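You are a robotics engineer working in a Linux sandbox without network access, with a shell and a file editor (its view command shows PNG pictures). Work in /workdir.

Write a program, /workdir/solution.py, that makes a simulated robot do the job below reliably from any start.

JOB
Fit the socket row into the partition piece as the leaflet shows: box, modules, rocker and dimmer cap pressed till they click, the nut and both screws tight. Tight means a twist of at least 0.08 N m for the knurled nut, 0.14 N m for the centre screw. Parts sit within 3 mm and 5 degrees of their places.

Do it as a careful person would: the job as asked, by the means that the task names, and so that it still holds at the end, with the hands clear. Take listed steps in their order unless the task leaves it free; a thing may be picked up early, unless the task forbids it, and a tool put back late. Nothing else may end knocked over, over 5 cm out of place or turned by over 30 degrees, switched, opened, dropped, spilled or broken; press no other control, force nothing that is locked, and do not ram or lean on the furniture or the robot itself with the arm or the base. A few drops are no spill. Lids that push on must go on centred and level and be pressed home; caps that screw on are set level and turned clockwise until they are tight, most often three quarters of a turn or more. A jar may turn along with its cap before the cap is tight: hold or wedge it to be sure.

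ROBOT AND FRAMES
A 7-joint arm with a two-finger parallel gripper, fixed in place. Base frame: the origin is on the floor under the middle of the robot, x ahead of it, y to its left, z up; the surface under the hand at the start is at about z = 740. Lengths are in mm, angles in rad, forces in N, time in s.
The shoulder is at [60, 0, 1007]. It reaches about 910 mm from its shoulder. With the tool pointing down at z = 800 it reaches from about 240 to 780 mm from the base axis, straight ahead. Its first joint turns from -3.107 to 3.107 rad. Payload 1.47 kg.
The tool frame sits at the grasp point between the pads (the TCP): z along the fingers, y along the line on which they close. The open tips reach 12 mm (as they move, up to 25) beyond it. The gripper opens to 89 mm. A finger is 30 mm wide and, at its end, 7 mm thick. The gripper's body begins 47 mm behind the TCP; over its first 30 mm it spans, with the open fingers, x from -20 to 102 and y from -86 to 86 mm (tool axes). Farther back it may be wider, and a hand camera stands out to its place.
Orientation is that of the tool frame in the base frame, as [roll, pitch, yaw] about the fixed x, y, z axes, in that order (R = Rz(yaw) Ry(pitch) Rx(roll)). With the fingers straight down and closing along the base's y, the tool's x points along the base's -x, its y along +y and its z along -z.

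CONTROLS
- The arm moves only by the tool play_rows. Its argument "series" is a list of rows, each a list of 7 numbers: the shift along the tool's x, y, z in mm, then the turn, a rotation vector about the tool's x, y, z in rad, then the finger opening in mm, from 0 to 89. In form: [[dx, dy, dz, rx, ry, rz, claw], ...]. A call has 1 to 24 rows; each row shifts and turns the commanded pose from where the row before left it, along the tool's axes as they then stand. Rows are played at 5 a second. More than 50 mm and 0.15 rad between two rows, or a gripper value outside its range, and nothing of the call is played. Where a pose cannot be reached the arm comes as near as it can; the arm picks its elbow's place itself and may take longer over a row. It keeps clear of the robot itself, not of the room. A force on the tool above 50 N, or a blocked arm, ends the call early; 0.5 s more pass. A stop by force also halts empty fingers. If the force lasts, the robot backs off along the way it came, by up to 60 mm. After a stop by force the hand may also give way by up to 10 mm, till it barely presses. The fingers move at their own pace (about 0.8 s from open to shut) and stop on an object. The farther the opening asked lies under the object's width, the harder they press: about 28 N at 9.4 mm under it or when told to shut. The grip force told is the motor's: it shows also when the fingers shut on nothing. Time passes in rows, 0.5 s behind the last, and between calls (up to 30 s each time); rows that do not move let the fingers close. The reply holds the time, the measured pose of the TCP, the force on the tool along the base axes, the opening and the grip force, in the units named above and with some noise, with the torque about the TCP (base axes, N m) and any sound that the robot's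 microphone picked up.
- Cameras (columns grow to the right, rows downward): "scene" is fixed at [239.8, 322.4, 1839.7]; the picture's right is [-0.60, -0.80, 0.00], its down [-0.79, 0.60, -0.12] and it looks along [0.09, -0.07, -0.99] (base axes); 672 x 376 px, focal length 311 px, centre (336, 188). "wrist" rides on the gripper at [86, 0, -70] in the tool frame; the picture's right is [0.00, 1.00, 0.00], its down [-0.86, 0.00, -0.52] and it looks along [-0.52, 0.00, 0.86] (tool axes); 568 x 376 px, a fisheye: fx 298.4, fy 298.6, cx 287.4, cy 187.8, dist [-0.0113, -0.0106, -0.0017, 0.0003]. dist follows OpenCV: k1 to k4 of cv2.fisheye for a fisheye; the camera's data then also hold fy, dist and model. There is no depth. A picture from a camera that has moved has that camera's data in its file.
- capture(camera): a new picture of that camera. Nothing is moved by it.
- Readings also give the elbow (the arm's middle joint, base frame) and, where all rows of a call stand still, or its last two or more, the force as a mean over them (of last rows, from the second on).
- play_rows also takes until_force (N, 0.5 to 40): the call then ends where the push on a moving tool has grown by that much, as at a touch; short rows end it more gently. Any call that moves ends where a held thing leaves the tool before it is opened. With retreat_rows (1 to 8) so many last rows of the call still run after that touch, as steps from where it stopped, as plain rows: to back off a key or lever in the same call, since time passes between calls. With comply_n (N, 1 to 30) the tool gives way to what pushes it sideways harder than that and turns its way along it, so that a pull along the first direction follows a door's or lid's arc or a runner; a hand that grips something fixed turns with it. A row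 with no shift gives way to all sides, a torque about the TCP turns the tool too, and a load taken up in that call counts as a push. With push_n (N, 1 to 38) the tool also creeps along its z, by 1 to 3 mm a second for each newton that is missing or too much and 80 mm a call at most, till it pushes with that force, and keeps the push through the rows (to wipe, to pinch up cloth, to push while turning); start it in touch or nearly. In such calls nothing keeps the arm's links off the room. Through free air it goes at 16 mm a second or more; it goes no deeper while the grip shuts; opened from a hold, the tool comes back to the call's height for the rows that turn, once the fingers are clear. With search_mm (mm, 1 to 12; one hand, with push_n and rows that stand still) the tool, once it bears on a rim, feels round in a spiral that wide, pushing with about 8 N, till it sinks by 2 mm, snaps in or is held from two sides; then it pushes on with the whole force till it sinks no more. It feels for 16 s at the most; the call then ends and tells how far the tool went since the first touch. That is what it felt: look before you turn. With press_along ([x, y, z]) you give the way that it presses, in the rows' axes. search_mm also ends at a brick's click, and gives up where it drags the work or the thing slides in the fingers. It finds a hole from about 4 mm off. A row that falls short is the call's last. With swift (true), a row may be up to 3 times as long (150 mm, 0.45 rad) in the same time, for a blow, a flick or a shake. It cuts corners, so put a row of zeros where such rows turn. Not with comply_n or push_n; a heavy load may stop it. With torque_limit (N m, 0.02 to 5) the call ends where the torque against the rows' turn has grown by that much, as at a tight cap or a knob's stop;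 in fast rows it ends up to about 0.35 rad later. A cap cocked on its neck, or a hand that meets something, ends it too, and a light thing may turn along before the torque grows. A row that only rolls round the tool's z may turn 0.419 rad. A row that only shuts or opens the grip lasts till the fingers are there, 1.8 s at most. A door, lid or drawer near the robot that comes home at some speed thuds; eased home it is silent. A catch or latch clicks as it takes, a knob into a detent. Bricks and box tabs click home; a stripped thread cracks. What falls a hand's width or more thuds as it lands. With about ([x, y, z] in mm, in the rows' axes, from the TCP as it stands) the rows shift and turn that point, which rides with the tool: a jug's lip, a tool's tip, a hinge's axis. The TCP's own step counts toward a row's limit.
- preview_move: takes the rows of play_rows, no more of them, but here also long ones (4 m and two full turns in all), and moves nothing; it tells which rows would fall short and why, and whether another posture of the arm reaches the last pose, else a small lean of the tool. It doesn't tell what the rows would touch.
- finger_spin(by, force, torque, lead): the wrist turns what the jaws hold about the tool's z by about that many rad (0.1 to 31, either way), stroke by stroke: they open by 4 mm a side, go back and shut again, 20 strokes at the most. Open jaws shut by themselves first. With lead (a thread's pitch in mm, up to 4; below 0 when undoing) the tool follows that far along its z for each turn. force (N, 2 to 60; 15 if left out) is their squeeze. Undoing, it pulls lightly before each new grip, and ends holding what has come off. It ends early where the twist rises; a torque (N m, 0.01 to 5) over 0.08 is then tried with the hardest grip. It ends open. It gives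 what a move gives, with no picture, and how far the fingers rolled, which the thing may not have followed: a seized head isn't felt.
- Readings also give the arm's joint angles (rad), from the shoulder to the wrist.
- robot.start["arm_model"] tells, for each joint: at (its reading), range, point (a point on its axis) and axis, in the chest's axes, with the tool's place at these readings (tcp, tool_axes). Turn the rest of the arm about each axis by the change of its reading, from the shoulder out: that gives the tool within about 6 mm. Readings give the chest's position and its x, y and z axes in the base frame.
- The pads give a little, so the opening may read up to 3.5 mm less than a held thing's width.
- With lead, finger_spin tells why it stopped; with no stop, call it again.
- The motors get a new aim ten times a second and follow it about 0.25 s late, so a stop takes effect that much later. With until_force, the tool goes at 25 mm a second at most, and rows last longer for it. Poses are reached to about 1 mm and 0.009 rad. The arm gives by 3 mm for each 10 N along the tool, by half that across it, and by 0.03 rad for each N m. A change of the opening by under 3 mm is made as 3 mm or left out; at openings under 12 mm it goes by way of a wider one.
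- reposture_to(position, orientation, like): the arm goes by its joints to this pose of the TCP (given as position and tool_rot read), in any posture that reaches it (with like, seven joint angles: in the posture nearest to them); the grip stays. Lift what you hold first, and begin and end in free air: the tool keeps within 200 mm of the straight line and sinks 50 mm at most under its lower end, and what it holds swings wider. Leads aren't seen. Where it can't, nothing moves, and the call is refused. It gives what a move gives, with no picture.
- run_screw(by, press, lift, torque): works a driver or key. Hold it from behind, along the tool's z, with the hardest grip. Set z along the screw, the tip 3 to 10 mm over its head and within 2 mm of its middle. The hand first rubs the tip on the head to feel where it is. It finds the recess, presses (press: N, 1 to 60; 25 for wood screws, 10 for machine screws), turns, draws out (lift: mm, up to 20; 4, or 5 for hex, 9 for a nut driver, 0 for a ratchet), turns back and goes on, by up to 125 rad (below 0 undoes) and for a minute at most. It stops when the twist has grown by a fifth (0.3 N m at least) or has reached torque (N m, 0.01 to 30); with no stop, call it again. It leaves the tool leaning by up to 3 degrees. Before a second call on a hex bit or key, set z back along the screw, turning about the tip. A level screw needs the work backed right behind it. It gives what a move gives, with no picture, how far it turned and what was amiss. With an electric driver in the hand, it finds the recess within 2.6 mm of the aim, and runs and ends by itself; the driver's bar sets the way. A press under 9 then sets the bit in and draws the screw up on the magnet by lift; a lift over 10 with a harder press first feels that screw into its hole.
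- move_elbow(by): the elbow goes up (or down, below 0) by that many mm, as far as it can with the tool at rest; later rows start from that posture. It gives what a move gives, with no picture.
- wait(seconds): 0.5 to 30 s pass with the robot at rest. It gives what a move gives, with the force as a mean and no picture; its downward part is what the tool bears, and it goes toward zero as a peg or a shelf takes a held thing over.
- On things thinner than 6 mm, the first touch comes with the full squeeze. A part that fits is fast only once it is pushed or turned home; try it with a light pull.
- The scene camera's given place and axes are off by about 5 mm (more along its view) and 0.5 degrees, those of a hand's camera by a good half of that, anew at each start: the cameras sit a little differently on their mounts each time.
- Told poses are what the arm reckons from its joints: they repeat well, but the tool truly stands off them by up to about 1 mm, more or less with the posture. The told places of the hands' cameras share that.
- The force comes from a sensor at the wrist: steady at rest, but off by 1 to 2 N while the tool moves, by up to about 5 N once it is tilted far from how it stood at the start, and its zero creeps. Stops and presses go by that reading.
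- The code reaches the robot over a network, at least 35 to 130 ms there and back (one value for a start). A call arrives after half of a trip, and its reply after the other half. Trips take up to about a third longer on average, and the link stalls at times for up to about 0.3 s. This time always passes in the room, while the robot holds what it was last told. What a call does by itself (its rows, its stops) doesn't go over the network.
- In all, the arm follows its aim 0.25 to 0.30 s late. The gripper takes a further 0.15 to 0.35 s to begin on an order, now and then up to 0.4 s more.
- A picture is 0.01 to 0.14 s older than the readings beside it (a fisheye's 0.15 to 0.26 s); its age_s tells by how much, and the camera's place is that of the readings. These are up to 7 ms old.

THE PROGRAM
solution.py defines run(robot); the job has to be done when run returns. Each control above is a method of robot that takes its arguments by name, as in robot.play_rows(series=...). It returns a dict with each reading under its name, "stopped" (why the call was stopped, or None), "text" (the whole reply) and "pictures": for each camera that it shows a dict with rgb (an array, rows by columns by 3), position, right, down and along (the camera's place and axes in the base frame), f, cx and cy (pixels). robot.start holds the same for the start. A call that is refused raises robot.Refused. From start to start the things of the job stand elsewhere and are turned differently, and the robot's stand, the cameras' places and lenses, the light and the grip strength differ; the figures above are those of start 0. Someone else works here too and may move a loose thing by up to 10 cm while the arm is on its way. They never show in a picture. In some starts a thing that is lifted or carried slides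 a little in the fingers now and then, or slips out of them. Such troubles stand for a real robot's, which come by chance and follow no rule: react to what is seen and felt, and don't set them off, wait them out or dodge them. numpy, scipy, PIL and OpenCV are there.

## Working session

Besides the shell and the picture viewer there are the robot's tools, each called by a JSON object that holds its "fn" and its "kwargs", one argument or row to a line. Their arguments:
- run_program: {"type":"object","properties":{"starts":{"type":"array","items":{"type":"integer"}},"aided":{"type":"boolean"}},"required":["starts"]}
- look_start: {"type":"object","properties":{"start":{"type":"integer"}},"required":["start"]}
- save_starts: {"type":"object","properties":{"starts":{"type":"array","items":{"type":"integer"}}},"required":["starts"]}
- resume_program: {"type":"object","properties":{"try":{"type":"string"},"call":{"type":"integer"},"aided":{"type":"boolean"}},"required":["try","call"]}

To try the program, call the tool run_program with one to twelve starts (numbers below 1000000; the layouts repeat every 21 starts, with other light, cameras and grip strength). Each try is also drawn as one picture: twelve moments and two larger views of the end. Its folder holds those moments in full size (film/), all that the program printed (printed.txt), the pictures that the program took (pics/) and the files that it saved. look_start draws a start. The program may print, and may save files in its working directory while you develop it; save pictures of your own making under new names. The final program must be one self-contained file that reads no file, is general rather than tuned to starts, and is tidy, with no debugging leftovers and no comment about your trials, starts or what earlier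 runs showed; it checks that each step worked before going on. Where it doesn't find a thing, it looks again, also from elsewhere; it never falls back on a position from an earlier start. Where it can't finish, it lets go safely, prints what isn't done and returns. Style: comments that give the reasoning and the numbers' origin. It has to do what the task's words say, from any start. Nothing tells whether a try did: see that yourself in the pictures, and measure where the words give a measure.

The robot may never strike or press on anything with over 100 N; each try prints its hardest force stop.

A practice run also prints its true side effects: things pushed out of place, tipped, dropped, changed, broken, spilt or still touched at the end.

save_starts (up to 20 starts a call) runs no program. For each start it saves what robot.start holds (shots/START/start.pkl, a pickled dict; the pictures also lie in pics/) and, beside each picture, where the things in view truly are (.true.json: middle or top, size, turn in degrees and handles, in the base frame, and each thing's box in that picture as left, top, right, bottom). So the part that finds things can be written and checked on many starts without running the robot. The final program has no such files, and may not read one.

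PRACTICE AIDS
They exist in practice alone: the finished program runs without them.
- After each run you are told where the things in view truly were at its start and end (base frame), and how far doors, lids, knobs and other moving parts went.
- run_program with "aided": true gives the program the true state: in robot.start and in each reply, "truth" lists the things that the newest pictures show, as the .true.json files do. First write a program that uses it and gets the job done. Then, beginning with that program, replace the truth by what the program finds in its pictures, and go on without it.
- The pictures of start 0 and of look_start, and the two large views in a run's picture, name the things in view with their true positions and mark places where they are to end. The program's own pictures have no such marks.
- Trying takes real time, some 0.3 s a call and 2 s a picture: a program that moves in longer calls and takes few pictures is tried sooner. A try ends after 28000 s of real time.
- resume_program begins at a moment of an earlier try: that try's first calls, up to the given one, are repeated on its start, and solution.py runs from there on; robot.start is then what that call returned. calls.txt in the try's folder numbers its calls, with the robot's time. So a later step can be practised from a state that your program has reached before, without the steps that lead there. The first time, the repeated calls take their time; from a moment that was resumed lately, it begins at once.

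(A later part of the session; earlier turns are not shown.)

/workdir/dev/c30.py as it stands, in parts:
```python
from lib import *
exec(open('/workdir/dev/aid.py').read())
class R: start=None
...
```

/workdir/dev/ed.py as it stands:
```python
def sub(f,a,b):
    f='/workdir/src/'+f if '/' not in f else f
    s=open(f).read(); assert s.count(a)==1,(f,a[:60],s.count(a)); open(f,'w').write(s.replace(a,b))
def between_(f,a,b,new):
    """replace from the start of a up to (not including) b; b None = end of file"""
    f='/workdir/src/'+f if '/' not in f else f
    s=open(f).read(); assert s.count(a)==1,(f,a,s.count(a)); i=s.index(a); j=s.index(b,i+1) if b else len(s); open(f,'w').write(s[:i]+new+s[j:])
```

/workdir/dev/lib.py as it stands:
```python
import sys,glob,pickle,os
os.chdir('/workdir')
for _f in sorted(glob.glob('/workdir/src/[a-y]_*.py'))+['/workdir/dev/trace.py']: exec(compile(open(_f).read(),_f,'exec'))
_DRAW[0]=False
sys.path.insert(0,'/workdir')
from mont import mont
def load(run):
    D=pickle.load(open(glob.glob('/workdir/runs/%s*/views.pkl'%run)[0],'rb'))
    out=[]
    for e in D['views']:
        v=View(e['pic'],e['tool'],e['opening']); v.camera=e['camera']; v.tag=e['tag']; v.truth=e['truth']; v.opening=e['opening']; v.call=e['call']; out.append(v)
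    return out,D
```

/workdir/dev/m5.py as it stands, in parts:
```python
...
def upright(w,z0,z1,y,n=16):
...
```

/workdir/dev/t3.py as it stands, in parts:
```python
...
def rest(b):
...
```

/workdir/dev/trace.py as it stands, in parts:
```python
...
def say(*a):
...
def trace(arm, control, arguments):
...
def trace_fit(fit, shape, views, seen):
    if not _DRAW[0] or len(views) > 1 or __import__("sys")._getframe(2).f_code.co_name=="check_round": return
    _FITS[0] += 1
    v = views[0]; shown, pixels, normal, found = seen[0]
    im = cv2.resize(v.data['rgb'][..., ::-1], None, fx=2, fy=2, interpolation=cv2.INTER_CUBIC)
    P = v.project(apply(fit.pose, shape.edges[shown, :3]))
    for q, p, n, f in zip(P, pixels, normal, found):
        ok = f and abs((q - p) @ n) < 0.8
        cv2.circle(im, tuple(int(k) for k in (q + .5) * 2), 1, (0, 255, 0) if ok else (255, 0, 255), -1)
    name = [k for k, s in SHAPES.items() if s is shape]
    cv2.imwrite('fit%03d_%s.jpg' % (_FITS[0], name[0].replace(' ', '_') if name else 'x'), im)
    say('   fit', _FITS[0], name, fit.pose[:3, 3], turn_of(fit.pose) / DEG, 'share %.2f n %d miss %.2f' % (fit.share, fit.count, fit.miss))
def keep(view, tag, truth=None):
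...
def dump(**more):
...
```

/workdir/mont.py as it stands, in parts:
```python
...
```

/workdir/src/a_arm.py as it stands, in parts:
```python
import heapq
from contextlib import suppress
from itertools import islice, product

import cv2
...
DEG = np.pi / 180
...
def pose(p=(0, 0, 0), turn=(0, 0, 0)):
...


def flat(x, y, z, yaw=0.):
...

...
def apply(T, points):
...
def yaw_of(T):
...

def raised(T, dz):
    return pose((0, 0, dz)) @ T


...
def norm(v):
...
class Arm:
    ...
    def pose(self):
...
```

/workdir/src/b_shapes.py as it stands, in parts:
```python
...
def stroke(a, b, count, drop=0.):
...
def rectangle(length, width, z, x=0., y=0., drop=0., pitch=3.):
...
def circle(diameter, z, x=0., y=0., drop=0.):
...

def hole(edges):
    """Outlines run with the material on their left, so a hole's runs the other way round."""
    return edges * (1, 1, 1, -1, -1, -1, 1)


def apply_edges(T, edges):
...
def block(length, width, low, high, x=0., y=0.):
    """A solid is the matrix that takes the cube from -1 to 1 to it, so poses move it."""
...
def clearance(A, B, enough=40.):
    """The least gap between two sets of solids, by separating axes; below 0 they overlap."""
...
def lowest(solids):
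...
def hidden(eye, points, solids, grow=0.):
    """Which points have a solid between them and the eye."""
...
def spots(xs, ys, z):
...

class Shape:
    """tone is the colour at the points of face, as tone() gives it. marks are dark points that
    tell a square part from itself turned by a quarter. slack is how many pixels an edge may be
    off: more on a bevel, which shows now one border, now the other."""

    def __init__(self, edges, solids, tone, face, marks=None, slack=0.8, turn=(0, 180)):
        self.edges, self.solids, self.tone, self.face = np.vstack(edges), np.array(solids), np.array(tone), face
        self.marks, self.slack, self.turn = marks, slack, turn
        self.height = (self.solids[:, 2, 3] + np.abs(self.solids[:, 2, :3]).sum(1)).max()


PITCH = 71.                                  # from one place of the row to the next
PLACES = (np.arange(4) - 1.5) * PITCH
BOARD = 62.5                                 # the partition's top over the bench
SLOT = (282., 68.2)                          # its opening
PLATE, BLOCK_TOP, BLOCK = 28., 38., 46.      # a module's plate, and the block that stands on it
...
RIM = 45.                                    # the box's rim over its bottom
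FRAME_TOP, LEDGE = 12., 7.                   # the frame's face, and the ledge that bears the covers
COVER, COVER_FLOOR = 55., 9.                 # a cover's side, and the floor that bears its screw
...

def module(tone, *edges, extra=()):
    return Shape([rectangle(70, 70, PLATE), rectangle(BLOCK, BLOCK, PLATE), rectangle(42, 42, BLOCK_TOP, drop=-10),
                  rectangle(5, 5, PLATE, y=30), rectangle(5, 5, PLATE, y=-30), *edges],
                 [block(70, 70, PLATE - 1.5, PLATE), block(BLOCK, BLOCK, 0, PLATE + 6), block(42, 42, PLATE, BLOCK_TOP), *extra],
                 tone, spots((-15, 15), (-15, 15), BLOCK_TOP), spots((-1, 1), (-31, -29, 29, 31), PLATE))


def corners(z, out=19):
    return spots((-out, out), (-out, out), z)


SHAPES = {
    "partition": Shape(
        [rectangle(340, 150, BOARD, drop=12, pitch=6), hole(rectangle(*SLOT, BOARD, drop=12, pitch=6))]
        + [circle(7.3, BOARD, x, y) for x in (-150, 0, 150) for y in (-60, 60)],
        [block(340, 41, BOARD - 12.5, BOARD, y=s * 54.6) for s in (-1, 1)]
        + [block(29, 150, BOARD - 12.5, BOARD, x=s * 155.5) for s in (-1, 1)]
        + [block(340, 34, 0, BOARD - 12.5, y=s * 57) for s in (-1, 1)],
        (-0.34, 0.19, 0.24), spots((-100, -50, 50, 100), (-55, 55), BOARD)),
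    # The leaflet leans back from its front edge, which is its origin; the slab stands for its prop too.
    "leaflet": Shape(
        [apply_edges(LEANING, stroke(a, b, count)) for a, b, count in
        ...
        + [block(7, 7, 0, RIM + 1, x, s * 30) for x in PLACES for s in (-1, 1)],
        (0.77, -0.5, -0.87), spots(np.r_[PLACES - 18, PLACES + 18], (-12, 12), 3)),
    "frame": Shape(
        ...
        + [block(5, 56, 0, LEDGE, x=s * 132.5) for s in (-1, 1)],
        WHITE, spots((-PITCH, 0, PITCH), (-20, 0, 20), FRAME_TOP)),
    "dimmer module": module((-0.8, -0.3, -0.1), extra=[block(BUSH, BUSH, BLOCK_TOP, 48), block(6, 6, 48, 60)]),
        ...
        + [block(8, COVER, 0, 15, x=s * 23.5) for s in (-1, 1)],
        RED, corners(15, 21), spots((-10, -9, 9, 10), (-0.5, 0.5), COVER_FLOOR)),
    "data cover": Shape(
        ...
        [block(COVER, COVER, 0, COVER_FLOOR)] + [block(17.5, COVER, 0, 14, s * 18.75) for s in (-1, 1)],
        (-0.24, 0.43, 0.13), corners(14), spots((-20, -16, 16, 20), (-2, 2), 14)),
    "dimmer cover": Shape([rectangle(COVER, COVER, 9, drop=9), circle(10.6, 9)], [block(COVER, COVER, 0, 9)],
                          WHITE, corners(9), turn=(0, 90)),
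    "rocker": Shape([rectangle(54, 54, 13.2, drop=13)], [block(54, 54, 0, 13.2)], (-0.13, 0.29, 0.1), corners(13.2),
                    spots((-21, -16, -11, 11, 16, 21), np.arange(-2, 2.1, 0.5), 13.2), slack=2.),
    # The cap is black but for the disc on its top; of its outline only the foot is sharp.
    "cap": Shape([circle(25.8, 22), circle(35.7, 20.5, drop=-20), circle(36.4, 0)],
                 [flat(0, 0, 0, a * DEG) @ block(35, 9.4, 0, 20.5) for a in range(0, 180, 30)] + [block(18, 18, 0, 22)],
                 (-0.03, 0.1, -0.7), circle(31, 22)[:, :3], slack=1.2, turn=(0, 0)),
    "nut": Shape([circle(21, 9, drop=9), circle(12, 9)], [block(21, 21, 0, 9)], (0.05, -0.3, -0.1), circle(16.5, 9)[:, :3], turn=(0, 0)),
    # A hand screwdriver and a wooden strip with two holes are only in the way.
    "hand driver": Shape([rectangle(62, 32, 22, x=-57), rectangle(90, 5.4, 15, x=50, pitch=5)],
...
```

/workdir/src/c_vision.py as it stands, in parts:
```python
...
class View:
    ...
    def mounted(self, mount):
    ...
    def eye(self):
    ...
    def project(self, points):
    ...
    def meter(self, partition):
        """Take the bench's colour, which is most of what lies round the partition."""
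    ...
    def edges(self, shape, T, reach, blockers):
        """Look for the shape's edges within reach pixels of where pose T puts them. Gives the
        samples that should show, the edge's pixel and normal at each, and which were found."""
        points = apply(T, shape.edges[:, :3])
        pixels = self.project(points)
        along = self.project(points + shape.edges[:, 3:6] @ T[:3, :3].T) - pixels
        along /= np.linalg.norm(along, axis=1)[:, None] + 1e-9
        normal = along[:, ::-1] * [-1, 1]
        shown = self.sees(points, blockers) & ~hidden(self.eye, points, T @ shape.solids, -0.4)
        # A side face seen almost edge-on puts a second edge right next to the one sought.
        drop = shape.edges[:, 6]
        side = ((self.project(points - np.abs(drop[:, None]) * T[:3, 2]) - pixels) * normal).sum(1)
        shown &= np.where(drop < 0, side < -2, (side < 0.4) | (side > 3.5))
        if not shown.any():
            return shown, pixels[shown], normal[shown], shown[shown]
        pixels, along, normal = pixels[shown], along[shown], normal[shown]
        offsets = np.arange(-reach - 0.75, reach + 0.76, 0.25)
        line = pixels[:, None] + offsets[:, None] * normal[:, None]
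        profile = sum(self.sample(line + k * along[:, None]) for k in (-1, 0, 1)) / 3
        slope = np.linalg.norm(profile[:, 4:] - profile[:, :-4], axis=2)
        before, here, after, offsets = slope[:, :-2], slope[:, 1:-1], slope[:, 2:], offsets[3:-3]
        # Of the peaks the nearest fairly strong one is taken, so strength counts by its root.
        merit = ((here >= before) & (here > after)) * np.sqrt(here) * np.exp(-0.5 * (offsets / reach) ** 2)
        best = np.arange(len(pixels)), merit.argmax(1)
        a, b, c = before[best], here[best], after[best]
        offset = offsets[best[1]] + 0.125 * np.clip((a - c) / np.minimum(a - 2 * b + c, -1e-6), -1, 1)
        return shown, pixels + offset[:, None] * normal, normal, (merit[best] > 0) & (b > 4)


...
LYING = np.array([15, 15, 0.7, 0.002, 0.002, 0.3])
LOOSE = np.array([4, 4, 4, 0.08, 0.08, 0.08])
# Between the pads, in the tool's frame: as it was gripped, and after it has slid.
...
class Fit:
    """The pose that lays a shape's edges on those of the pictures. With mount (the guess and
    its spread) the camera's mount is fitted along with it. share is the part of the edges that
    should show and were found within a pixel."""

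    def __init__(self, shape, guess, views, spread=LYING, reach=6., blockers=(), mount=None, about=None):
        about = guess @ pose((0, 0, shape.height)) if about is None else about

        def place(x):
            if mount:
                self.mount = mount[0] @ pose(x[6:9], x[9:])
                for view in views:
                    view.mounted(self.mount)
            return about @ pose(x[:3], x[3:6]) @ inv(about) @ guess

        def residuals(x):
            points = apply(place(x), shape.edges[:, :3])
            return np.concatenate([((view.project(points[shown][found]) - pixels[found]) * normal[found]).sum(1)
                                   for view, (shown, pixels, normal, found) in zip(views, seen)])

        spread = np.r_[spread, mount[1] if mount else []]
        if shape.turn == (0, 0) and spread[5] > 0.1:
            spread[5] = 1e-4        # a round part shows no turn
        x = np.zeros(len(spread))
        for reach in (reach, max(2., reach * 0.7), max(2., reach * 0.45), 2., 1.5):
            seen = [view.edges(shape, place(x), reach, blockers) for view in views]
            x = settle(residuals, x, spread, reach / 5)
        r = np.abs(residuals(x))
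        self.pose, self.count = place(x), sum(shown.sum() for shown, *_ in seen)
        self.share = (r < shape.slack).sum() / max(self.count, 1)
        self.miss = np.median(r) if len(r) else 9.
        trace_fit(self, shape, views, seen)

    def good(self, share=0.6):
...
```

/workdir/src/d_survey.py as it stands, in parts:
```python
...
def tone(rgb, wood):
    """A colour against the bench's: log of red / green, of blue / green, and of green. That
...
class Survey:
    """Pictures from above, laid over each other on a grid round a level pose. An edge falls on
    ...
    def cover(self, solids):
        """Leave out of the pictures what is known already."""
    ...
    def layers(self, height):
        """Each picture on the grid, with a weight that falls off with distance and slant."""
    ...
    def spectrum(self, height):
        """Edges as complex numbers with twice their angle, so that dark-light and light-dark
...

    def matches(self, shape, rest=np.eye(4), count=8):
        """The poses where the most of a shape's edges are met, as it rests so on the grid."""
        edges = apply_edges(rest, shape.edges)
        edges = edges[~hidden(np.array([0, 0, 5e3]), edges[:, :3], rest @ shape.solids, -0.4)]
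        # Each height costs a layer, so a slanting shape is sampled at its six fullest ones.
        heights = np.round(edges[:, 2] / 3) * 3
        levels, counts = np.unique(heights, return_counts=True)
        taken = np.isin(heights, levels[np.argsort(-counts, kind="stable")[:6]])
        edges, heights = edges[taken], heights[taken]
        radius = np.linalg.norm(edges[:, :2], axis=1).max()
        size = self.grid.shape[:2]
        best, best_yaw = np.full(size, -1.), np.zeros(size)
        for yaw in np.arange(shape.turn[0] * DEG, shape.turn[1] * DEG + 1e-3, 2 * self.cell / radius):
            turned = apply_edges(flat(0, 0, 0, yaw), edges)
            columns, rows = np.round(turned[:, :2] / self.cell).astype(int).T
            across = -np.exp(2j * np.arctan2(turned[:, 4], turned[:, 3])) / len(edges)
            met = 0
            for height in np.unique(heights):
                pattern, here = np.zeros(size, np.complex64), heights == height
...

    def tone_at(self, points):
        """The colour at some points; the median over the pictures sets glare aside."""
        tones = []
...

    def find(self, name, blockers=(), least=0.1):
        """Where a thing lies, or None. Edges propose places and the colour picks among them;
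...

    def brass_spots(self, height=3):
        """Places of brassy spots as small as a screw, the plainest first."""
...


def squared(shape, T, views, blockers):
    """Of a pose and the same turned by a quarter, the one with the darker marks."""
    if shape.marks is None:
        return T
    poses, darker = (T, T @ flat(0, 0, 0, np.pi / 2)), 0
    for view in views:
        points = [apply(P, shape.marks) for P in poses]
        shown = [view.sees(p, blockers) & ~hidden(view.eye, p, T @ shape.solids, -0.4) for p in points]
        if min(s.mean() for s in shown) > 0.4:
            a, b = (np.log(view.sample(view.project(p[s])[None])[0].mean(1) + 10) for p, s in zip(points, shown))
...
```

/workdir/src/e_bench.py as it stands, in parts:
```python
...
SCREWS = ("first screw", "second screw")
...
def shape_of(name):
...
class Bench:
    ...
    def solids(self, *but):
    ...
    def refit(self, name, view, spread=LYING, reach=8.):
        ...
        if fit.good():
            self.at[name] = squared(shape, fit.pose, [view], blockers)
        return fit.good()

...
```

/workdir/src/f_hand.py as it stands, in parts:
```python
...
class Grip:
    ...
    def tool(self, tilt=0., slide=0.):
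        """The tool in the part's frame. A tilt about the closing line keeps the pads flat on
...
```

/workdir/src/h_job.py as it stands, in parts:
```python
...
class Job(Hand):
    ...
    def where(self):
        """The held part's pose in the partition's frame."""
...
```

View /workdir/v/a.png

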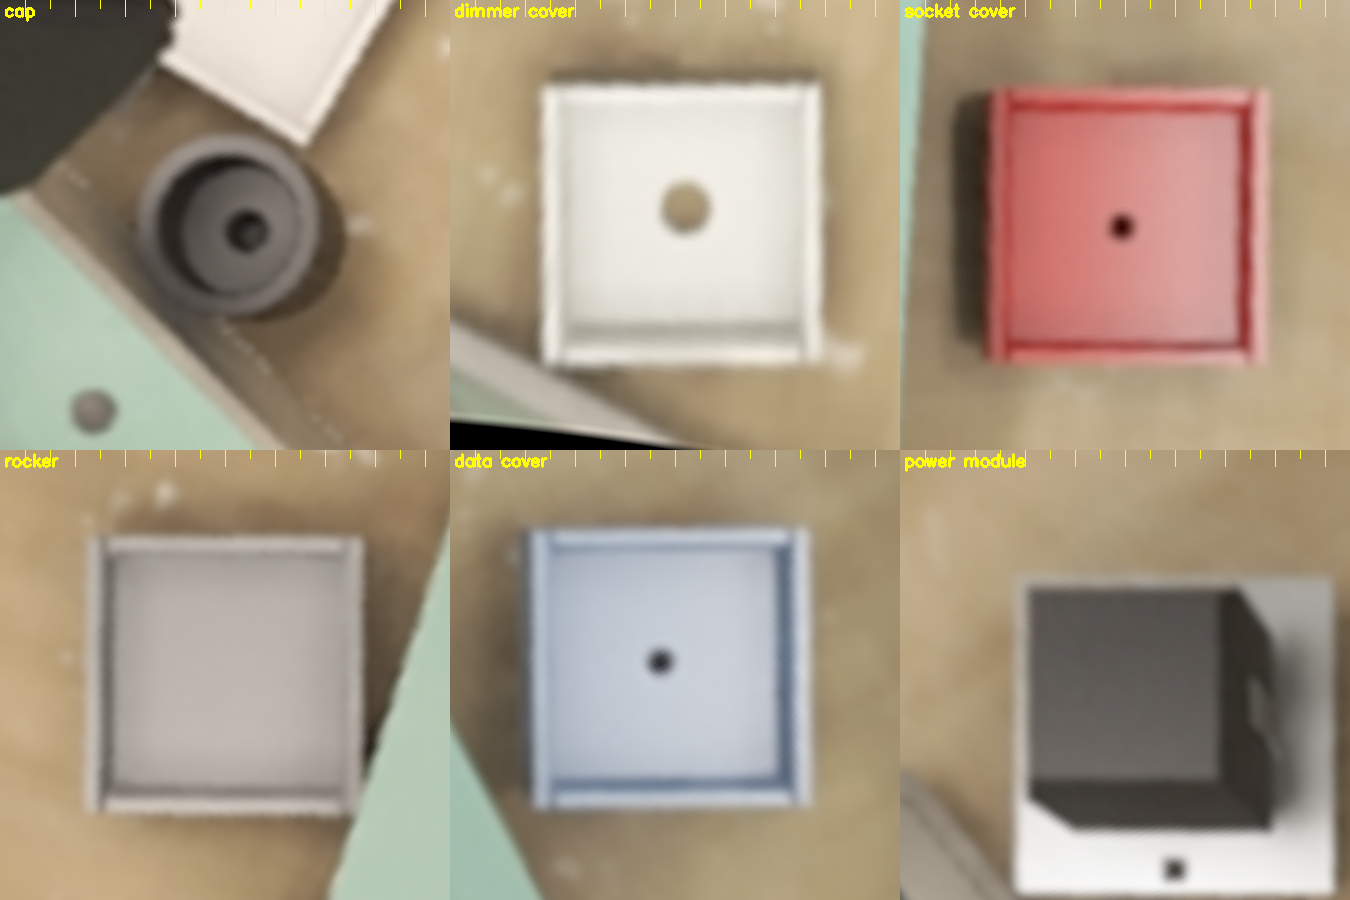

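```bash
cd /workdir && cp -r src src_045 && python3 - <<'E'
import sys; sys.path.insert(0,'/workdir/dev')
from ed import *
sub('a_arm.py','from contextlib import suppress\n','from contextlib import suppress\nfrom copy import copy\n')
sub('a_arm.py','''def raised(T, dz):''','''def upright(T):
    return T[2, 2] > np.cos(15 * DEG)


def raised(T, dz):''')
sub('b_shapes.py','''def hole(edges):''','''def walls(length, width, low, high):
    """A block's foot and its upright edges."""
    return np.vstack([rectangle(length, width, low)] + [stroke((x, y, low), (x, y, high), int((high - low) / 3))
                                                        for x in (-length / 2, length / 2) for y in (-width / 2, width / 2)])


def hole(edges):''')
between_('b_shapes.py','class Shape:','PITCH = 71.','''class Shape:
    """tone is the colour at the points of face, as tone() gives it. slack is how many pixels an
    edge may be off: more on a bevel, which shows now one border, now the other. turn is the
    range of headings that look different. The edges below are sought only once it has tumbled."""

    def __init__(self, edges, solids, tone, face, below=(), slack=0.8, turn=(0, 180)):
        self.edges, self.solids, self.tone, self.face = np.vstack(edges), np.array(solids), np.array(tone), face
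        self.slack, self.turn = slack, turn
        reach = np.abs(self.solids[:, :3, 3]) + np.abs(self.solids[:, :3, :3]).sum(2)
        self.length, self.width, self.height = reach.max(0) * (2, 2, 1)
        self.tumbled = copy(self)
        self.tumbled.edges, self.tumbled.tumbled = np.vstack([*edges, *below]), self.tumbled


''')
between_('b_shapes.py','def module(tone','SHAPES = {','''def module(tone, *edges, extra=()):
    """Under the plate hangs a body with a catch on two sides."""
    return Shape([rectangle(70, 70, PLATE), rectangle(BLOCK, BLOCK, PLATE), rectangle(42, 42, BLOCK_TOP, drop=-10),
                  rectangle(5, 5, PLATE, y=30), rectangle(5, 5, PLATE, y=-30), *edges],
                 [block(70, 70, PLATE - 1.5, PLATE), block(38, 38, 0, PLATE), block(BLOCK, 12, 10, PLATE),
                  block(BLOCK, BLOCK, PLATE - 1, PLATE + 6), block(42, 42, PLATE, BLOCK_TOP), *extra],
                 tone, spots((-15, 15), (-15, 15), BLOCK_TOP),
                 [walls(38, 38, 0, PLATE - 1.5), rectangle(38, 38, PLATE - 1.5), rectangle(70, 70, PLATE - 1.5),
                  rectangle(5, 5, PLATE - 1.5, y=30), rectangle(5, 5, PLATE - 1.5, y=-30)])


def corners(z, out=19):
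    return spots((-out, out), (-out, out), z)


def skirt(height):
    """Underneath, a cover is a tray with walls 4 mm thick."""
    return [walls(COVER, COVER, 0, height), rectangle(COVER - 8, COVER - 8, 0)]


''')
sub('b_shapes.py','''spots(np.r_[PLACES - 18, PLACES + 18], (-12, 12), 3)),''','''spots(np.r_[PLACES - 18, PLACES + 18], (-12, 12), 3), [walls(286, 73, 0, RIM)]),''')
sub('b_shapes.py','''(-20, 0, 20), FRAME_TOP)),''','''(-20, 0, 20), FRAME_TOP),
        [walls(294, 81, 0, FRAME_TOP)] + [rectangle(47, 47, 0, x, pitch=4) for x in PLACES]),''')
sub('b_shapes.py','''RED, corners(15, 21), spots((-10, -9, 9, 10), (-0.5, 0.5), COVER_FLOOR)),''','''RED, corners(15, 21), skirt(15)),''')
sub('b_shapes.py','''corners(14), spots((-20, -16, 16, 20), (-2, 2), 14)),''','''corners(14), skirt(14)),''')
sub('b_shapes.py','''WHITE, corners(9), turn=(0, 90)),''','''WHITE, corners(9), skirt(9), turn=(0, 90)),''')
between_('b_shapes.py','    "rocker": Shape','    # The cap is black','''    "rocker": Shape([rectangle(54, 54, 13.2, drop=13), stroke((-27, 0, 14), (27, 0, 14), 18)], [block(54, 54, 0, 13.2)],
                    (-0.13, 0.29, 0.1), corners(13.2), skirt(13), slack=2.),
''')
sub('b_shapes.py','circle(31, 22)[:, :3], slack=1.2','circle(31, 22)[:, :3], [circle(28.5, 0)], slack=1.2')
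sub('b_shapes.py','circle(16.5, 9)[:, :3], turn=(0, 0)),','circle(16.5, 9)[:, :3],\n                 [circle(21, 0), circle(12, 0)], turn=(0, 0)),')
sub('c_vision.py','''        about = guess @ pose((0, 0, shape.height)) if about is None else about
''','''        shape = shape if upright(guess) else shape.tumbled
        about = pose(apply(guess, (0, 0, shape.height))) if about is None else about
''')
sub('c_vision.py','''        if shape.turn == (0, 0) and spread[5] > 0.1:''','''        if shape.turn == (0, 0) and upright(guess) and spread[5] > 0.1:''')
between_('d_survey.py','    def matches(self','    def tone_at','''    def matches(self, shape, rest=np.eye(4), count=8, rises=(0,)):
        """The poses where the most of a shape's edges are met, as it rests so on the grid or is
        raised from there. Each height costs a layer, so several rises get coarser layers."""
        edges = apply_edges(rest, shape.edges)
        edges = edges[~hidden(np.array([0, 0, 5e3]), edges[:, :3], rest @ shape.solids, -0.4) & (np.abs(edges[:, 5]) < 0.8)]
        step = 3 if len(rises) == 1 else 10
        heights = np.round(edges[:, 2] / step) * step
        levels, counts = np.unique(heights, return_counts=True)
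        levels = levels[np.argsort(-counts, kind="stable")[:6]]
        spectra = np.array([[self.spectrum(level + rise) for level in levels] for rise in rises])
        size, (layer, sample) = self.grid.shape[:2], np.nonzero(levels[:, None] == heights)
        best, best_yaw = np.full((len(rises), *size), -1.), np.zeros((len(rises), *size))
        first, last = shape.turn if rest[2, 2] > 0.999 else (0, 359)
        for yaw in np.arange(first * DEG, last * DEG + 1e-3, 2 * self.cell / np.linalg.norm(edges[sample, :2], axis=1).max()):
            turned = apply_edges(flat(0, 0, 0, yaw), edges[sample])
            columns, rows = np.round(turned[:, :2] / self.cell).astype(int).T
            pattern = np.zeros(spectra.shape[1:], np.complex64)
            np.add.at(pattern, (layer, rows % size[0], columns % size[1]), -np.exp(2j * np.arctan2(turned[:, 4], turned[:, 3])))
            score = ifft2((spectra * fft2(pattern).conj()).sum(1)).real / len(sample)
            best, best_yaw = np.maximum(best, score), np.where(score > best, yaw, best_yaw)
        for _ in range(count):
            index, row, column = peak = np.unravel_index(best.argmax(), best.shape)
            yield best[peak], raised(self.place(row, column, best_yaw[peak]) @ rest, rises[index])
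            near = int(12 / self.cell)
            best[:, max(0, row - near):row + near + 1, max(0, column - near):column + near + 1] = -1

''')
between_('d_survey.py','    def find(self','    def brass_spots','''    def off_colour(self, shape, T):
        """Glare and shade change the brightness most, and strong colours more than pale ones."""
        return norm((self.tone_at(apply(T, shape.face)) - shape.tone) * (1, 1, 0.25)) / (0.3 + norm(shape.tone[:2]))

    def nearest(self, T):
        return sorted(self.views, key=lambda view: norm((view.eye - T[:3, 3]) * (1, 1, 0.5)))[:4]

    def find(self, name, blockers=(), least=0.1):
        """Where a thing stands on the bench, or None. Edges propose places and the colour picks among them."""
        shape = SHAPES[name]
        merit, T = max(((score - self.off_colour(shape, T), T) for score, T in self.matches(shape)), key=lambda pair: pair[0])
        fit = Fit(shape, T, self.nearest(T), LYING, 4 * shape.slack + 1, blockers)
        say('find', name, 'merit %.2f' % merit, 'share %.2f' % fit.share, fit.count)
        return squared(shape, fit.pose, self.nearest(T), blockers) if merit > least and fit.good(0.45) else None

''')
between_('d_survey.py','def squared',None,'''def squared(shape, T, views, blockers):
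    """Of a square part's pose and the same turned by a quarter, the one that shows better."""
    if shape.length != shape.width or shape.turn[1] < 180:
        return T
    poses = T, T @ flat(0, 0, 0, np.pi / 2)
    strengths = [np.mean(np.concatenate([view.strength(shape, P, blockers) for view in views] + [[0]])) for P in poses]
    say('   squared', strengths)
    return poses[int(strengths[1] > strengths[0])]
''')
E
grep -n "about" src/*.py | head -20
```

```text
src/c_vision.py:126:# How far a pose may be from its guess: x, y, z in mm and turns about them in rad.
src/c_vision.py:140:    def __init__(self, shape, guess, views, spread=LYING, reach=6., blockers=(), mount=None, about=None):
src/c_vision.py:142:        about = pose(apply(guess, (0, 0, shape.height))) if about is None else about
src/c_vision.py:149:            return about @ pose(x[:3], x[3:6]) @ inv(about) @ guess
src/e_bench.py:42:        """The forearm and the wrist, which are about 100 mm thick."""
src/f_hand.py:17:        """The tool in the part's frame. A tilt about the closing line keeps the pads flat on
src/f_hand.py:29:def round_about(width, low):
src/f_hand.py:46:    "nut": round_about(21, DEEP), "cap": round_about(36, 4),
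src/f_hand.py:130:        """A module's plate is wider than the opening, so it has to come out tipped about the
src/g_take.py:94:        fit = Fit(shape, guess, [view], GRIPPED, 4., about=pads)
src/g_take.py:99:                other = Fit(shape, guess @ pose(shift), [view], SLID, 6., about=pads)
src/h_job.py:234:        # The log of green / blue is about 1 on the brass head and under 0.2 on either cover.
```

```bash
cd /workdir && python3 - <<'E'
import sys; sys.path.insert(0,'/workdir/dev')
from ed import *
sub('c_vision.py','''samples that should show, the edge's pixel and normal at each, and which were found."""''','''samples that should show, and the edge's pixel, normal and step in grey levels at each."""''')
sub('c_vision.py','return shown, pixels[shown], normal[shown], shown[shown]','return shown, pixels[shown], normal[shown], np.zeros(0)')
sub('c_vision.py','normal, (merit[best] > 0) & (b > 4)','normal, (merit[best] > 0) * b')
sub('c_vision.py','''            return np.concatenate([((view.project(points[shown][found]) - pixels[found]) * normal[found]).sum(1)
                                   for view, (shown, pixels, normal, found) in zip(views, seen)])''','''            return np.concatenate([((view.project(points[shown]) - pixels) * normal).sum(1)[step > 4]
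                                   for view, (shown, pixels, normal, step) in zip(views, seen)])''')
sub('c_vision.py','''        self.miss = np.median(r) if len(r) else 9.
''','''        steps = np.concatenate([step[step > 4] for *_, step in seen])[r < shape.slack]
        self.strength = (steps / (steps + 10)).sum() / max(self.count, 1)
''')
sub('c_vision.py','''should show and were found within a pixel."""''','''should show and were found within a pixel; strength counts faint ones less, since grain gives them too."""''')
between_('d_survey.py','def squared',None,'''def squared(shape, fit, views, blockers):
    """Of a square part's fit and that of the part turned by a quarter, the pose of the better."""
    if shape.length == shape.width and shape.turn[1] == 180:
        other = Fit(shape, fit.pose @ flat(0, 0, 0, np.pi / 2), views, LYING / 100, 2., blockers)
        say('   squared', fit.strength, other.strength)
        fit = other if other.strength > fit.strength else fit
    return fit.pose
''')
sub('d_survey.py','squared(shape, fit.pose, self.nearest(T), blockers)','squared(shape, fit, self.nearest(T), blockers)')
sub('e_bench.py','squared(shape, fit.pose, [view], blockers)','fit.pose if name in SCREWS else squared(shape, fit, [view], blockers)')
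sub('/workdir/dev/trace.py',"ok = f and","ok = f > 4 and")
sub('/workdir/dev/trace.py',"'share %.2f n %d miss %.2f' % (fit.share, fit.count, fit.miss)","'share %.2f n %d str %.2f' % (fit.share, fit.count, fit.strength)")
sub('/workdir/dev/trace.py',"if s is shape]","if s is shape or s.tumbled is shape]")
sub('/workdir/dev/trace.py',"apply(fit.pose, shape.edges[shown, :3])","apply(fit.pose, shape.edges[shown, :3])")
sub('/workdir/dev/trace.py','co_name=="check_round"','co_name in ("check_round","squared")')
E
cat dev/c18.py; cat > dev/q1.py <<'E'
# squared() check on survey views with known final states
from lib import *
import re
out=[]
def say(*a): out.append(a)
import lib; lib.say=say
for run in sys.argv[1:]:
    V,D=load(run); d=pickle.load(open(glob.glob('runs/%s/state_finding*'%run)[0],'rb'))[0]
    at=d['at']; views=[v.mounted(d['mount']) if 0 else v for v in V[1:17]]
    for v in views:
        v.camera=v.tool@d['camera']@d['mount']; v.meter(at['partition'])
    S=Survey(views,at['partition'],(10,10))
    row=[]
    for n in ('dimmer module','data module','power module','switch module','socket cover','data cover','rocker'):
        sh=SHAPES[n]; T=at[n]; near=S.nearest(T); bl=np.concatenate([P@shape_of(k).solids for k,P in at.items() if k!=n])
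        f=Fit(sh,T,near,LYING,3.,bl); g=Fit(sh,f.pose@flat(0,0,0,np.pi/2),near,LYING/100,2.,bl)
        hv=[v for v in V[17:] if v.tag is None and norm(v.tool[:3,3]-T[:3,3]-(0,0,120))<35 and v.opening>80]
        s='%+.2f'%(f.strength-g.strength)
        if hv:
            f=Fit(sh,T,hv[:1],LYING,6.,bl); g=Fit(sh,f.pose@flat(0,0,0,np.pi/2),hv[:1],LYING/100,2.,bl); s+='/%+.2f(%.2f)'%(f.strength-g.strength,f.share)
        else: s+=' '*12
        row.append(s)
    print(run[-2:],' '.join(row))
E
cd dev && python3 q1.py 045_start{42,43,44,45,46,47,48,49,50,51,52,53}
```

```text
from sv import *
import time
SAID=[]
def say(*a): SAID.append(' '.join(str(x) for x in a))
import lib; lib.say=say
for s in map(int,sys.argv[1:]):
    t=time.time(); V,W,at=world(s); V=[v.meter(W) for v in V]
    at['hand driver']=at.get('cross screwdriver',W); at['tool block']=W@pose((-440,100,0)); at['strip']=W@pose((300,68,0))
    S=Survey(V,W@pose((-20,50,0)),(480,330)); known={'partition':W}
    solids=lambda: np.concatenate([T@SHAPES[n].solids for n,T in known.items()])
    for n in SHAPES:
        if n in('partition','driver','screw'): continue
        S.cover(solids())
        SAID.clear(); T=(Survey(V,W@pose((0,230,0)),(450,150)) if n=='leaflet' else S).find(n,solids())
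        if T is None: print(s,'MISS',*SAID); continue
        known[n]=T; d=inv(at[n])@T; p=SHAPES[n].turn[1]
        if n=='tool block': known['driver']=T
        print(s,'%.1f %.1f'%(norm(d[:2,3]),abs(wrap(yaw_of(d),p*DEG)/DEG) if p else 0),*SAID)
    pickle.dump(known,open('/workdir/dev/known%d.pkl'%s,'wb'))
    print('time',time.time()-t)
42 +0.07/+0.06(0.88) +0.17/+0.18(0.98) +0.14/+0.13(0.86) +0.18/+0.18(0.99) +0.09/+0.10(0.99) +0.38/+0.49(0.98) +0.15/+0.17(0.98)
43 +0.07             +0.14/+0.20(0.91) +0.18/+0.19(0.98) +0.19/+0.18(0.98) +0.12             +0.44             +0.19            
44 +0.08/+0.06(0.96) +0.14/+0.18(0.95) +0.16/+0.18(0.94) +0.15/+0.19(0.98) +0.11/+0.11(1.00) +0.39/+0.49(0.96) +0.17/+0.16(0.96)
45 +0.07             +0.17             +0.17             +0.19             +0.14             +0.40             +0.20            
46 +0.08/+0.06(0.93) +0.17/+0.19(0.98) +0.17/+0.12(0.91) +0.17/+0.10(0.87) +0.11/+0.12(1.00) +0.39/+0.44(0.87) +0.19/+0.20(0.99)
47 +0.07/+0.08(1.00) +0.15/+0.17(0.93) +0.17/+0.17(0.89) +0.18/+0.15(0.92) +0.12/+0.12(1.00) +0.43/+0.41(1.00) +0.22/+0.16(0.94)
48 +0.07/+0.06(0.87) +0.15/+0.14(0.79) +0.16/+0.13(0.85) +0.18/+0.17(0.99) +0.11/+0.11(0.99) +0.36/+0.49(0.98) +0.15            
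49 +0.07             +0.18             +0.15             +0.18             +0.14             +0.43             +0.17            
50 +0.08             +0.17             +0.16/+0.16(0.98) +0.11             +0.12             +0.41             +0.19            
51 +0.07/+0.06(0.85) +0.15/+0.16(0.97) +0.15/+0.17(0.95) +0.18/+0.16(1.00) +0.12/+0.11(0.99) +0.35/+0.31(0.98) +0.16/+0.13(0.91)
52 +0.07/+0.09(0.96) +0.17/+0.18(1.00) +0.16/+0.13(0.91) +0.18/+0.18(1.00) +0.13/+0.12(1.00) +0.43/+0.35(0.93) +0.17/+0.16(0.92)
53 +0.07/+0.08(0.97) +0.17/+0.18(1.00) +0.16/+0.13(0.87) +0.17/+0.21(0.98) +0.14/+0.11(1.00) +0.36/+0.35(0.99) +0.17/+0.16(0.98)
```

```bash
cd /workdir && python3 - <<'E'
import sys; sys.path.insert(0,'/workdir/dev')
from ed import *
sub('d_survey.py','''    def brass_spots(''','''    def find_tumbled(self, name, solids):
        """How a part lies that may have landed on any side and on anything, or None. The edges
        are matched for a coarse set of leans, and the best matches are fitted freely."""
        shape, guesses = SHAPES[name].tumbled, []
        # A long part cannot rise much at one end; a square one's other leans repeat these.
        pitches = (0,) if shape.turn == (0, 0) else (0, -22, 22) if shape.length == shape.width else range(-18, 19, 6)
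        for roll, pitch in product(np.linspace(0, 180, 9), pitches):
            rest = pose(turn=(0, pitch * DEG, 0)) @ pose(turn=(roll * DEG, 0, 0))
            rest = raised(rest, -lowest(rest @ shape.solids))
            guesses += [(score - self.off_colour(shape, T), T) for score, T in self.matches(shape, rest, 6, range(0, 90, 10))
                        if clearance(T @ shape.solids, solids) > -10]
        fits = []
        for _, T in sorted(guesses, key=lambda pair: -pair[0])[:24]:
            views = self.nearest(T)
            fit = Fit(shape, Fit(shape, T, views, TUMBLED, 9., solids).pose, views, TUMBLED, 4., solids)
            if fit.good(0.45) and clearance(fit.pose @ shape.solids, solids) > -3:
                fits.append((fit.strength - 0.4 * self.off_colour(shape, fit.pose), fit))
        merit, fit = max(fits, key=lambda pair: pair[0], default=(0, None))
        self.debug = guesses, fits
        return squared(shape, fit, self.nearest(fit.pose), solids) if merit > 0.2 else None

    def brass_spots(''')
sub('c_vision.py','LOOSE = np.array([4, 4, 4, 0.08, 0.08, 0.08])','TUMBLED = np.array([5, 5, 8, 0.2, 0.2, 0.15])')
sub('d_survey.py','other = Fit(shape, fit.pose @ flat(0, 0, 0, np.pi / 2), views, LYING / 100, 2., blockers)','other = Fit(shape, fit.pose @ flat(0, 0, 0, np.pi / 2), views, LYING / 100, 2., blockers)')
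E
grep -n LOOSE src/*.py; cat > dev/q2.py <<'E'
# tumbled finder on the drop sets
from lib import *
import time
def middle(sh): return np.array([0,0,sh.height/2+(2.5 if sh.length>280 and sh.height>40 else 0)])
only=os.environ.get('ONLY')
for run in sys.argv[1:]:
    V,D=load(run); L=pickle.load(open(glob.glob('runs/%s*/drops.pkl'%run)[0],'rb')); fixed={}
    cache='/workdir/dev/fixed_%s.pkl'%run
    old=pickle.load(open(cache,'rb')) if os.path.exists(cache) else {}
    for k,e in enumerate(L):
        name=e['name']
        if name in SCREWS: continue
        at=dict(e['at']); at.update(fixed); at.pop(name,None)
        if only and str(k) not in only.split(','):
            if name in old: fixed[name]=old[name]
            continue
        views=[V[i].meter(at['partition']) for i in e['views']]
        t=time.time(); frame=flat(*e['was'][:2,3],e['level'],yaw_of(at['partition']))
        S=Survey(views,frame,(240,240),3.); solids=np.concatenate([P@shape_of(n).solids for n,P in at.items()])
        S.cover(at['leaflet']@SHAPES['leaflet'].solids)
        T=S.find_tumbled(name,solids); sh=SHAPES[name]; tr=e['truth']; g,fits=S.debug
        s='%s %2d %-14s'%(run[-2:],k,name)
        if T is not None:
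            c=apply(T,middle(sh)); tilt=np.arccos(np.clip(T[2,2],-1,1))/DEG; fixed[name]=T
            m,f=max(fits,key=lambda p:p[0]); rivals=[p[0] for p in fits if norm(apply(p[1].pose,middle(sh))-c)>8 or abs(p[1].pose[:3,2]@T[:3,2]-1)>0.1]
            s+=' merit %.2f sh %.2f next %.2f tilt %3.0f'%(m,f.share,max(rivals,default=0),tilt)
            s+=(' err %.0f tilt %d'%(norm(c-tr['centre']),tr['tilt']) if tr else ' at %s'%c.round())
        else: s+=' NONE best %.2f'%max([p[0] for p in fits],default=0)
        if tr:
            G=sorted(g,key=lambda p:-p[0]); r=[i for i,(m,P) in enumerate(G) if norm(apply(P,middle(sh))-tr['centre'])<12 and abs(np.arccos(np.clip(P[2,2],-1,1))/DEG-tr['tilt'])<20]
            s+=' rank %s'%(r[0] if r else '-')+(' BAD (true tilt %d, %.0f off)'%(tr['tilt'],norm((tr['centre']-e['was'][:3,3])[:2])) if T is None or norm(c-tr['centre'])>4 or abs(tilt-tr['tilt'])>6 else '')
        print(s,'%.0fs'%(time.time()-t),flush=True)
    if not only: pickle.dump(fixed,open(cache,'wb'))
E
cd dev; export OMP_NUM_THREADS=1 OPENBLAS_NUM_THREADS=1; (timeout 570 python3 q2.py 046_start46 047_start44 047_start42 > o1.txt 2>&1 &  timeout 570 python3 q2.py 046_start51 046_start52 047_start48 > o2.txt 2>&1; wait); cat o1.txt o2.txt
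```

```text
46  0 power module   merit 0.81 sh 0.94 next 0.61 tilt   0 err 1 tilt 0 rank 0 22s
46  1 data module    NONE best 0.08 rank 0 BAD (true tilt 38, 49 off) 24s
46  2 switch module  merit 0.56 sh 0.67 next 0.00 tilt 179 err 16 tilt 3 rank 0 BAD (true tilt 3, 26 off) 21s
46  3 dimmer module  merit 0.63 sh 0.78 next 0.34 tilt 178 err 6 tilt 2 rank 0 BAD (true tilt 2, 35 off) 23s
46  4 frame          merit 0.40 sh 0.53 next 0.34 tilt 157 err 72 tilt 21 rank 0 BAD (true tilt 21, 8 off) 93s
46  5 socket cover   merit 0.47 sh 0.70 next 0.38 tilt 177 err 2 tilt 180 rank 1 14s
46  6 data cover     merit 0.60 sh 0.75 next 0.45 tilt 177 at [582. 492. 748.] 15s
46  7 rocker         merit 0.36 sh 0.72 next 0.35 tilt  91 at [428. 346. 839.] 13s
46  8 dimmer cover   merit 0.41 sh 0.61 next 0.32 tilt  67 at [425. 433. 846.] 13s
46  9 nut            merit 0.30 sh 0.61 next 0.13 tilt  64 at [433. 137. 812.] 3s
46 10 cap            merit 0.24 sh 0.67 next 0.14 tilt 105 err 203 tilt 90 rank - BAD (true tilt 90, 143 off) 4s
44  0 socket cover   merit 0.47 sh 0.80 next 0.45 tilt  90 err 1 tilt 90 rank 2 13s
44  1 data cover     merit 0.56 sh 0.75 next 0.53 tilt 177 err 2 tilt 180 rank - 11s
44  2 rocker         merit 0.71 sh 0.95 next 0.65 tilt 168 at [612.  17. 746.] 10s
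44  3 dimmer cover   merit 0.53 sh 0.73 next 0.52 tilt  84 err 178 tilt 0 rank 0 BAD (true tilt 0, 21 off) 11s
44  4 nut            merit 0.56 sh 0.97 next 0.47 tilt   4 err 2 tilt 0 rank 2 4s
44  5 cap            merit 0.37 sh 0.84 next 0.15 tilt  99 err 1440 tilt 86 rank - BAD (true tilt 86, 1100 off) 6s
42  0 socket cover   merit 0.55 sh 0.76 next 0.33 tilt 173 err 5 tilt 180 rank 0 BAD (true tilt 180, 65 off) 12s
42  1 data cover     merit 0.58 sh 0.77 next 0.38 tilt 173 err 3 tilt 180 rank 0 BAD (true tilt 180, 108 off) 13s
42  2 rocker         merit 0.60 sh 0.87 next 0.41 tilt   9 err 4 tilt 0 rank 1 BAD (true tilt 0, 2 off) 11s
42  3 dimmer cover   merit 0.64 sh 0.78 next 0.57 tilt   9 err 3 tilt 180 rank - BAD (true tilt 180, 154 off) 10s
42  4 nut            merit 0.66 sh 0.97 next 0.65 tilt   2 err 2 tilt 0 rank 2 3s
42  5 cap            merit 0.51 sh 0.97 next 0.44 tilt 177 at [617. 366. 749.] 5s
51  0 power module   merit 0.61 sh 0.82 next 0.46 tilt 179 err 3 tilt 180 rank 0 24s
51  1 data module    merit 0.68 sh 0.88 next 0.02 tilt  28 err 0 tilt 28 rank 0 24s
51  2 switch module  merit 0.70 sh 0.91 next 0.51 tilt   7 err 1 tilt 7 rank 0 24s
51  3 dimmer module  merit 0.65 sh 0.97 next 0.48 tilt   1 err 1 tilt 0 rank 0 26s
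51  4 frame          merit 0.55 sh 0.65 next 0.54 tilt 176 err 5 tilt 0 rank 1 BAD (true tilt 0, 41 off) 94s
51  5 socket cover   merit 0.27 sh 0.46 next 0.00 tilt 159 err 2 tilt 14 rank 0 BAD (true tilt 14, 83 off) 16s
51  6 data cover     merit 0.45 sh 0.68 next 0.35 tilt 109 err 156 tilt 180 rank - BAD (true tilt 180, 71 off) 13s
51  7 rocker         merit 0.71 sh 0.98 next 0.59 tilt 172 err 3 tilt 180 rank 0 BAD (true tilt 180, 24 off) 14s
51  8 dimmer cover   merit 0.23 sh 0.72 next 0.23 tilt 101 err 219 tilt 12 rank 0 BAD (true tilt 12, 23 off) 10s
51  9 nut            merit 0.38 sh 0.93 next 0.35 tilt  65 at [ 484. -152.  828.] 5s
51 10 cap            merit 0.40 sh 0.92 next 0.26 tilt 105 at [510. -55. 821.] 4s
52  0 power module   merit 0.75 sh 0.90 next 0.50 tilt  23 err 1 tilt 23 rank 0 20s
52  1 data module    merit 0.79 sh 0.97 next 0.55 tilt   2 err 1 tilt 2 rank 0 20s
52  2 switch module  merit 0.62 sh 0.76 next 0.00 tilt 178 err 16 tilt 0 rank 0 BAD (true tilt 0, 35 off) 18s
52  3 dimmer module  merit 0.79 sh 0.94 next 0.60 tilt   1 err 1 tilt 0 rank 0 22s
52  4 frame          merit 0.34 sh 0.48 next 0.32 tilt 157 err 12 tilt 7 rank 0 BAD (true tilt 7, 3 off) 74s
52  5 socket cover   NONE best 0.00 rank 4 BAD (true tilt 7, 5 off) 14s
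52  6 data cover     merit 0.31 sh 0.58 next 0.13 tilt 117 err 218 tilt 173 rank - BAD (true tilt 173, 32 off) 15s
52  7 rocker         merit 0.75 sh 0.99 next 0.61 tilt 172 err 2 tilt 180 rank 0 BAD (true tilt 180, 58 off) 12s
52  8 dimmer cover   merit 0.53 sh 0.67 next 0.46 tilt 107 at [631. -91. 769.] 12s
52  9 nut            merit 0.60 sh 1.00 next 0.52 tilt  65 at [ 482. -103.  792.] 4s
52 10 cap            merit 0.51 sh 0.97 next 0.41 tilt 180 err 1 tilt 180 rank 2 6s
48  0 socket cover   NONE best 0.00 rank - BAD (true tilt 90, 221 off) 12s
48  1 data cover     merit 0.73 sh 0.93 next 0.43 tilt   1 err 1 tilt 0 rank 0 10s
48  2 rocker         merit 0.69 sh 0.96 next 0.35 tilt   6 err 2 tilt 3 rank 3 11s
48  3 dimmer cover   merit 0.74 sh 0.87 next 0.62 tilt   3 at [629.  27. 745.] 12s
48  4 nut            merit 0.30 sh 0.54 next 0.29 tilt 159 at [ 406. -191.  738.] 5s
```

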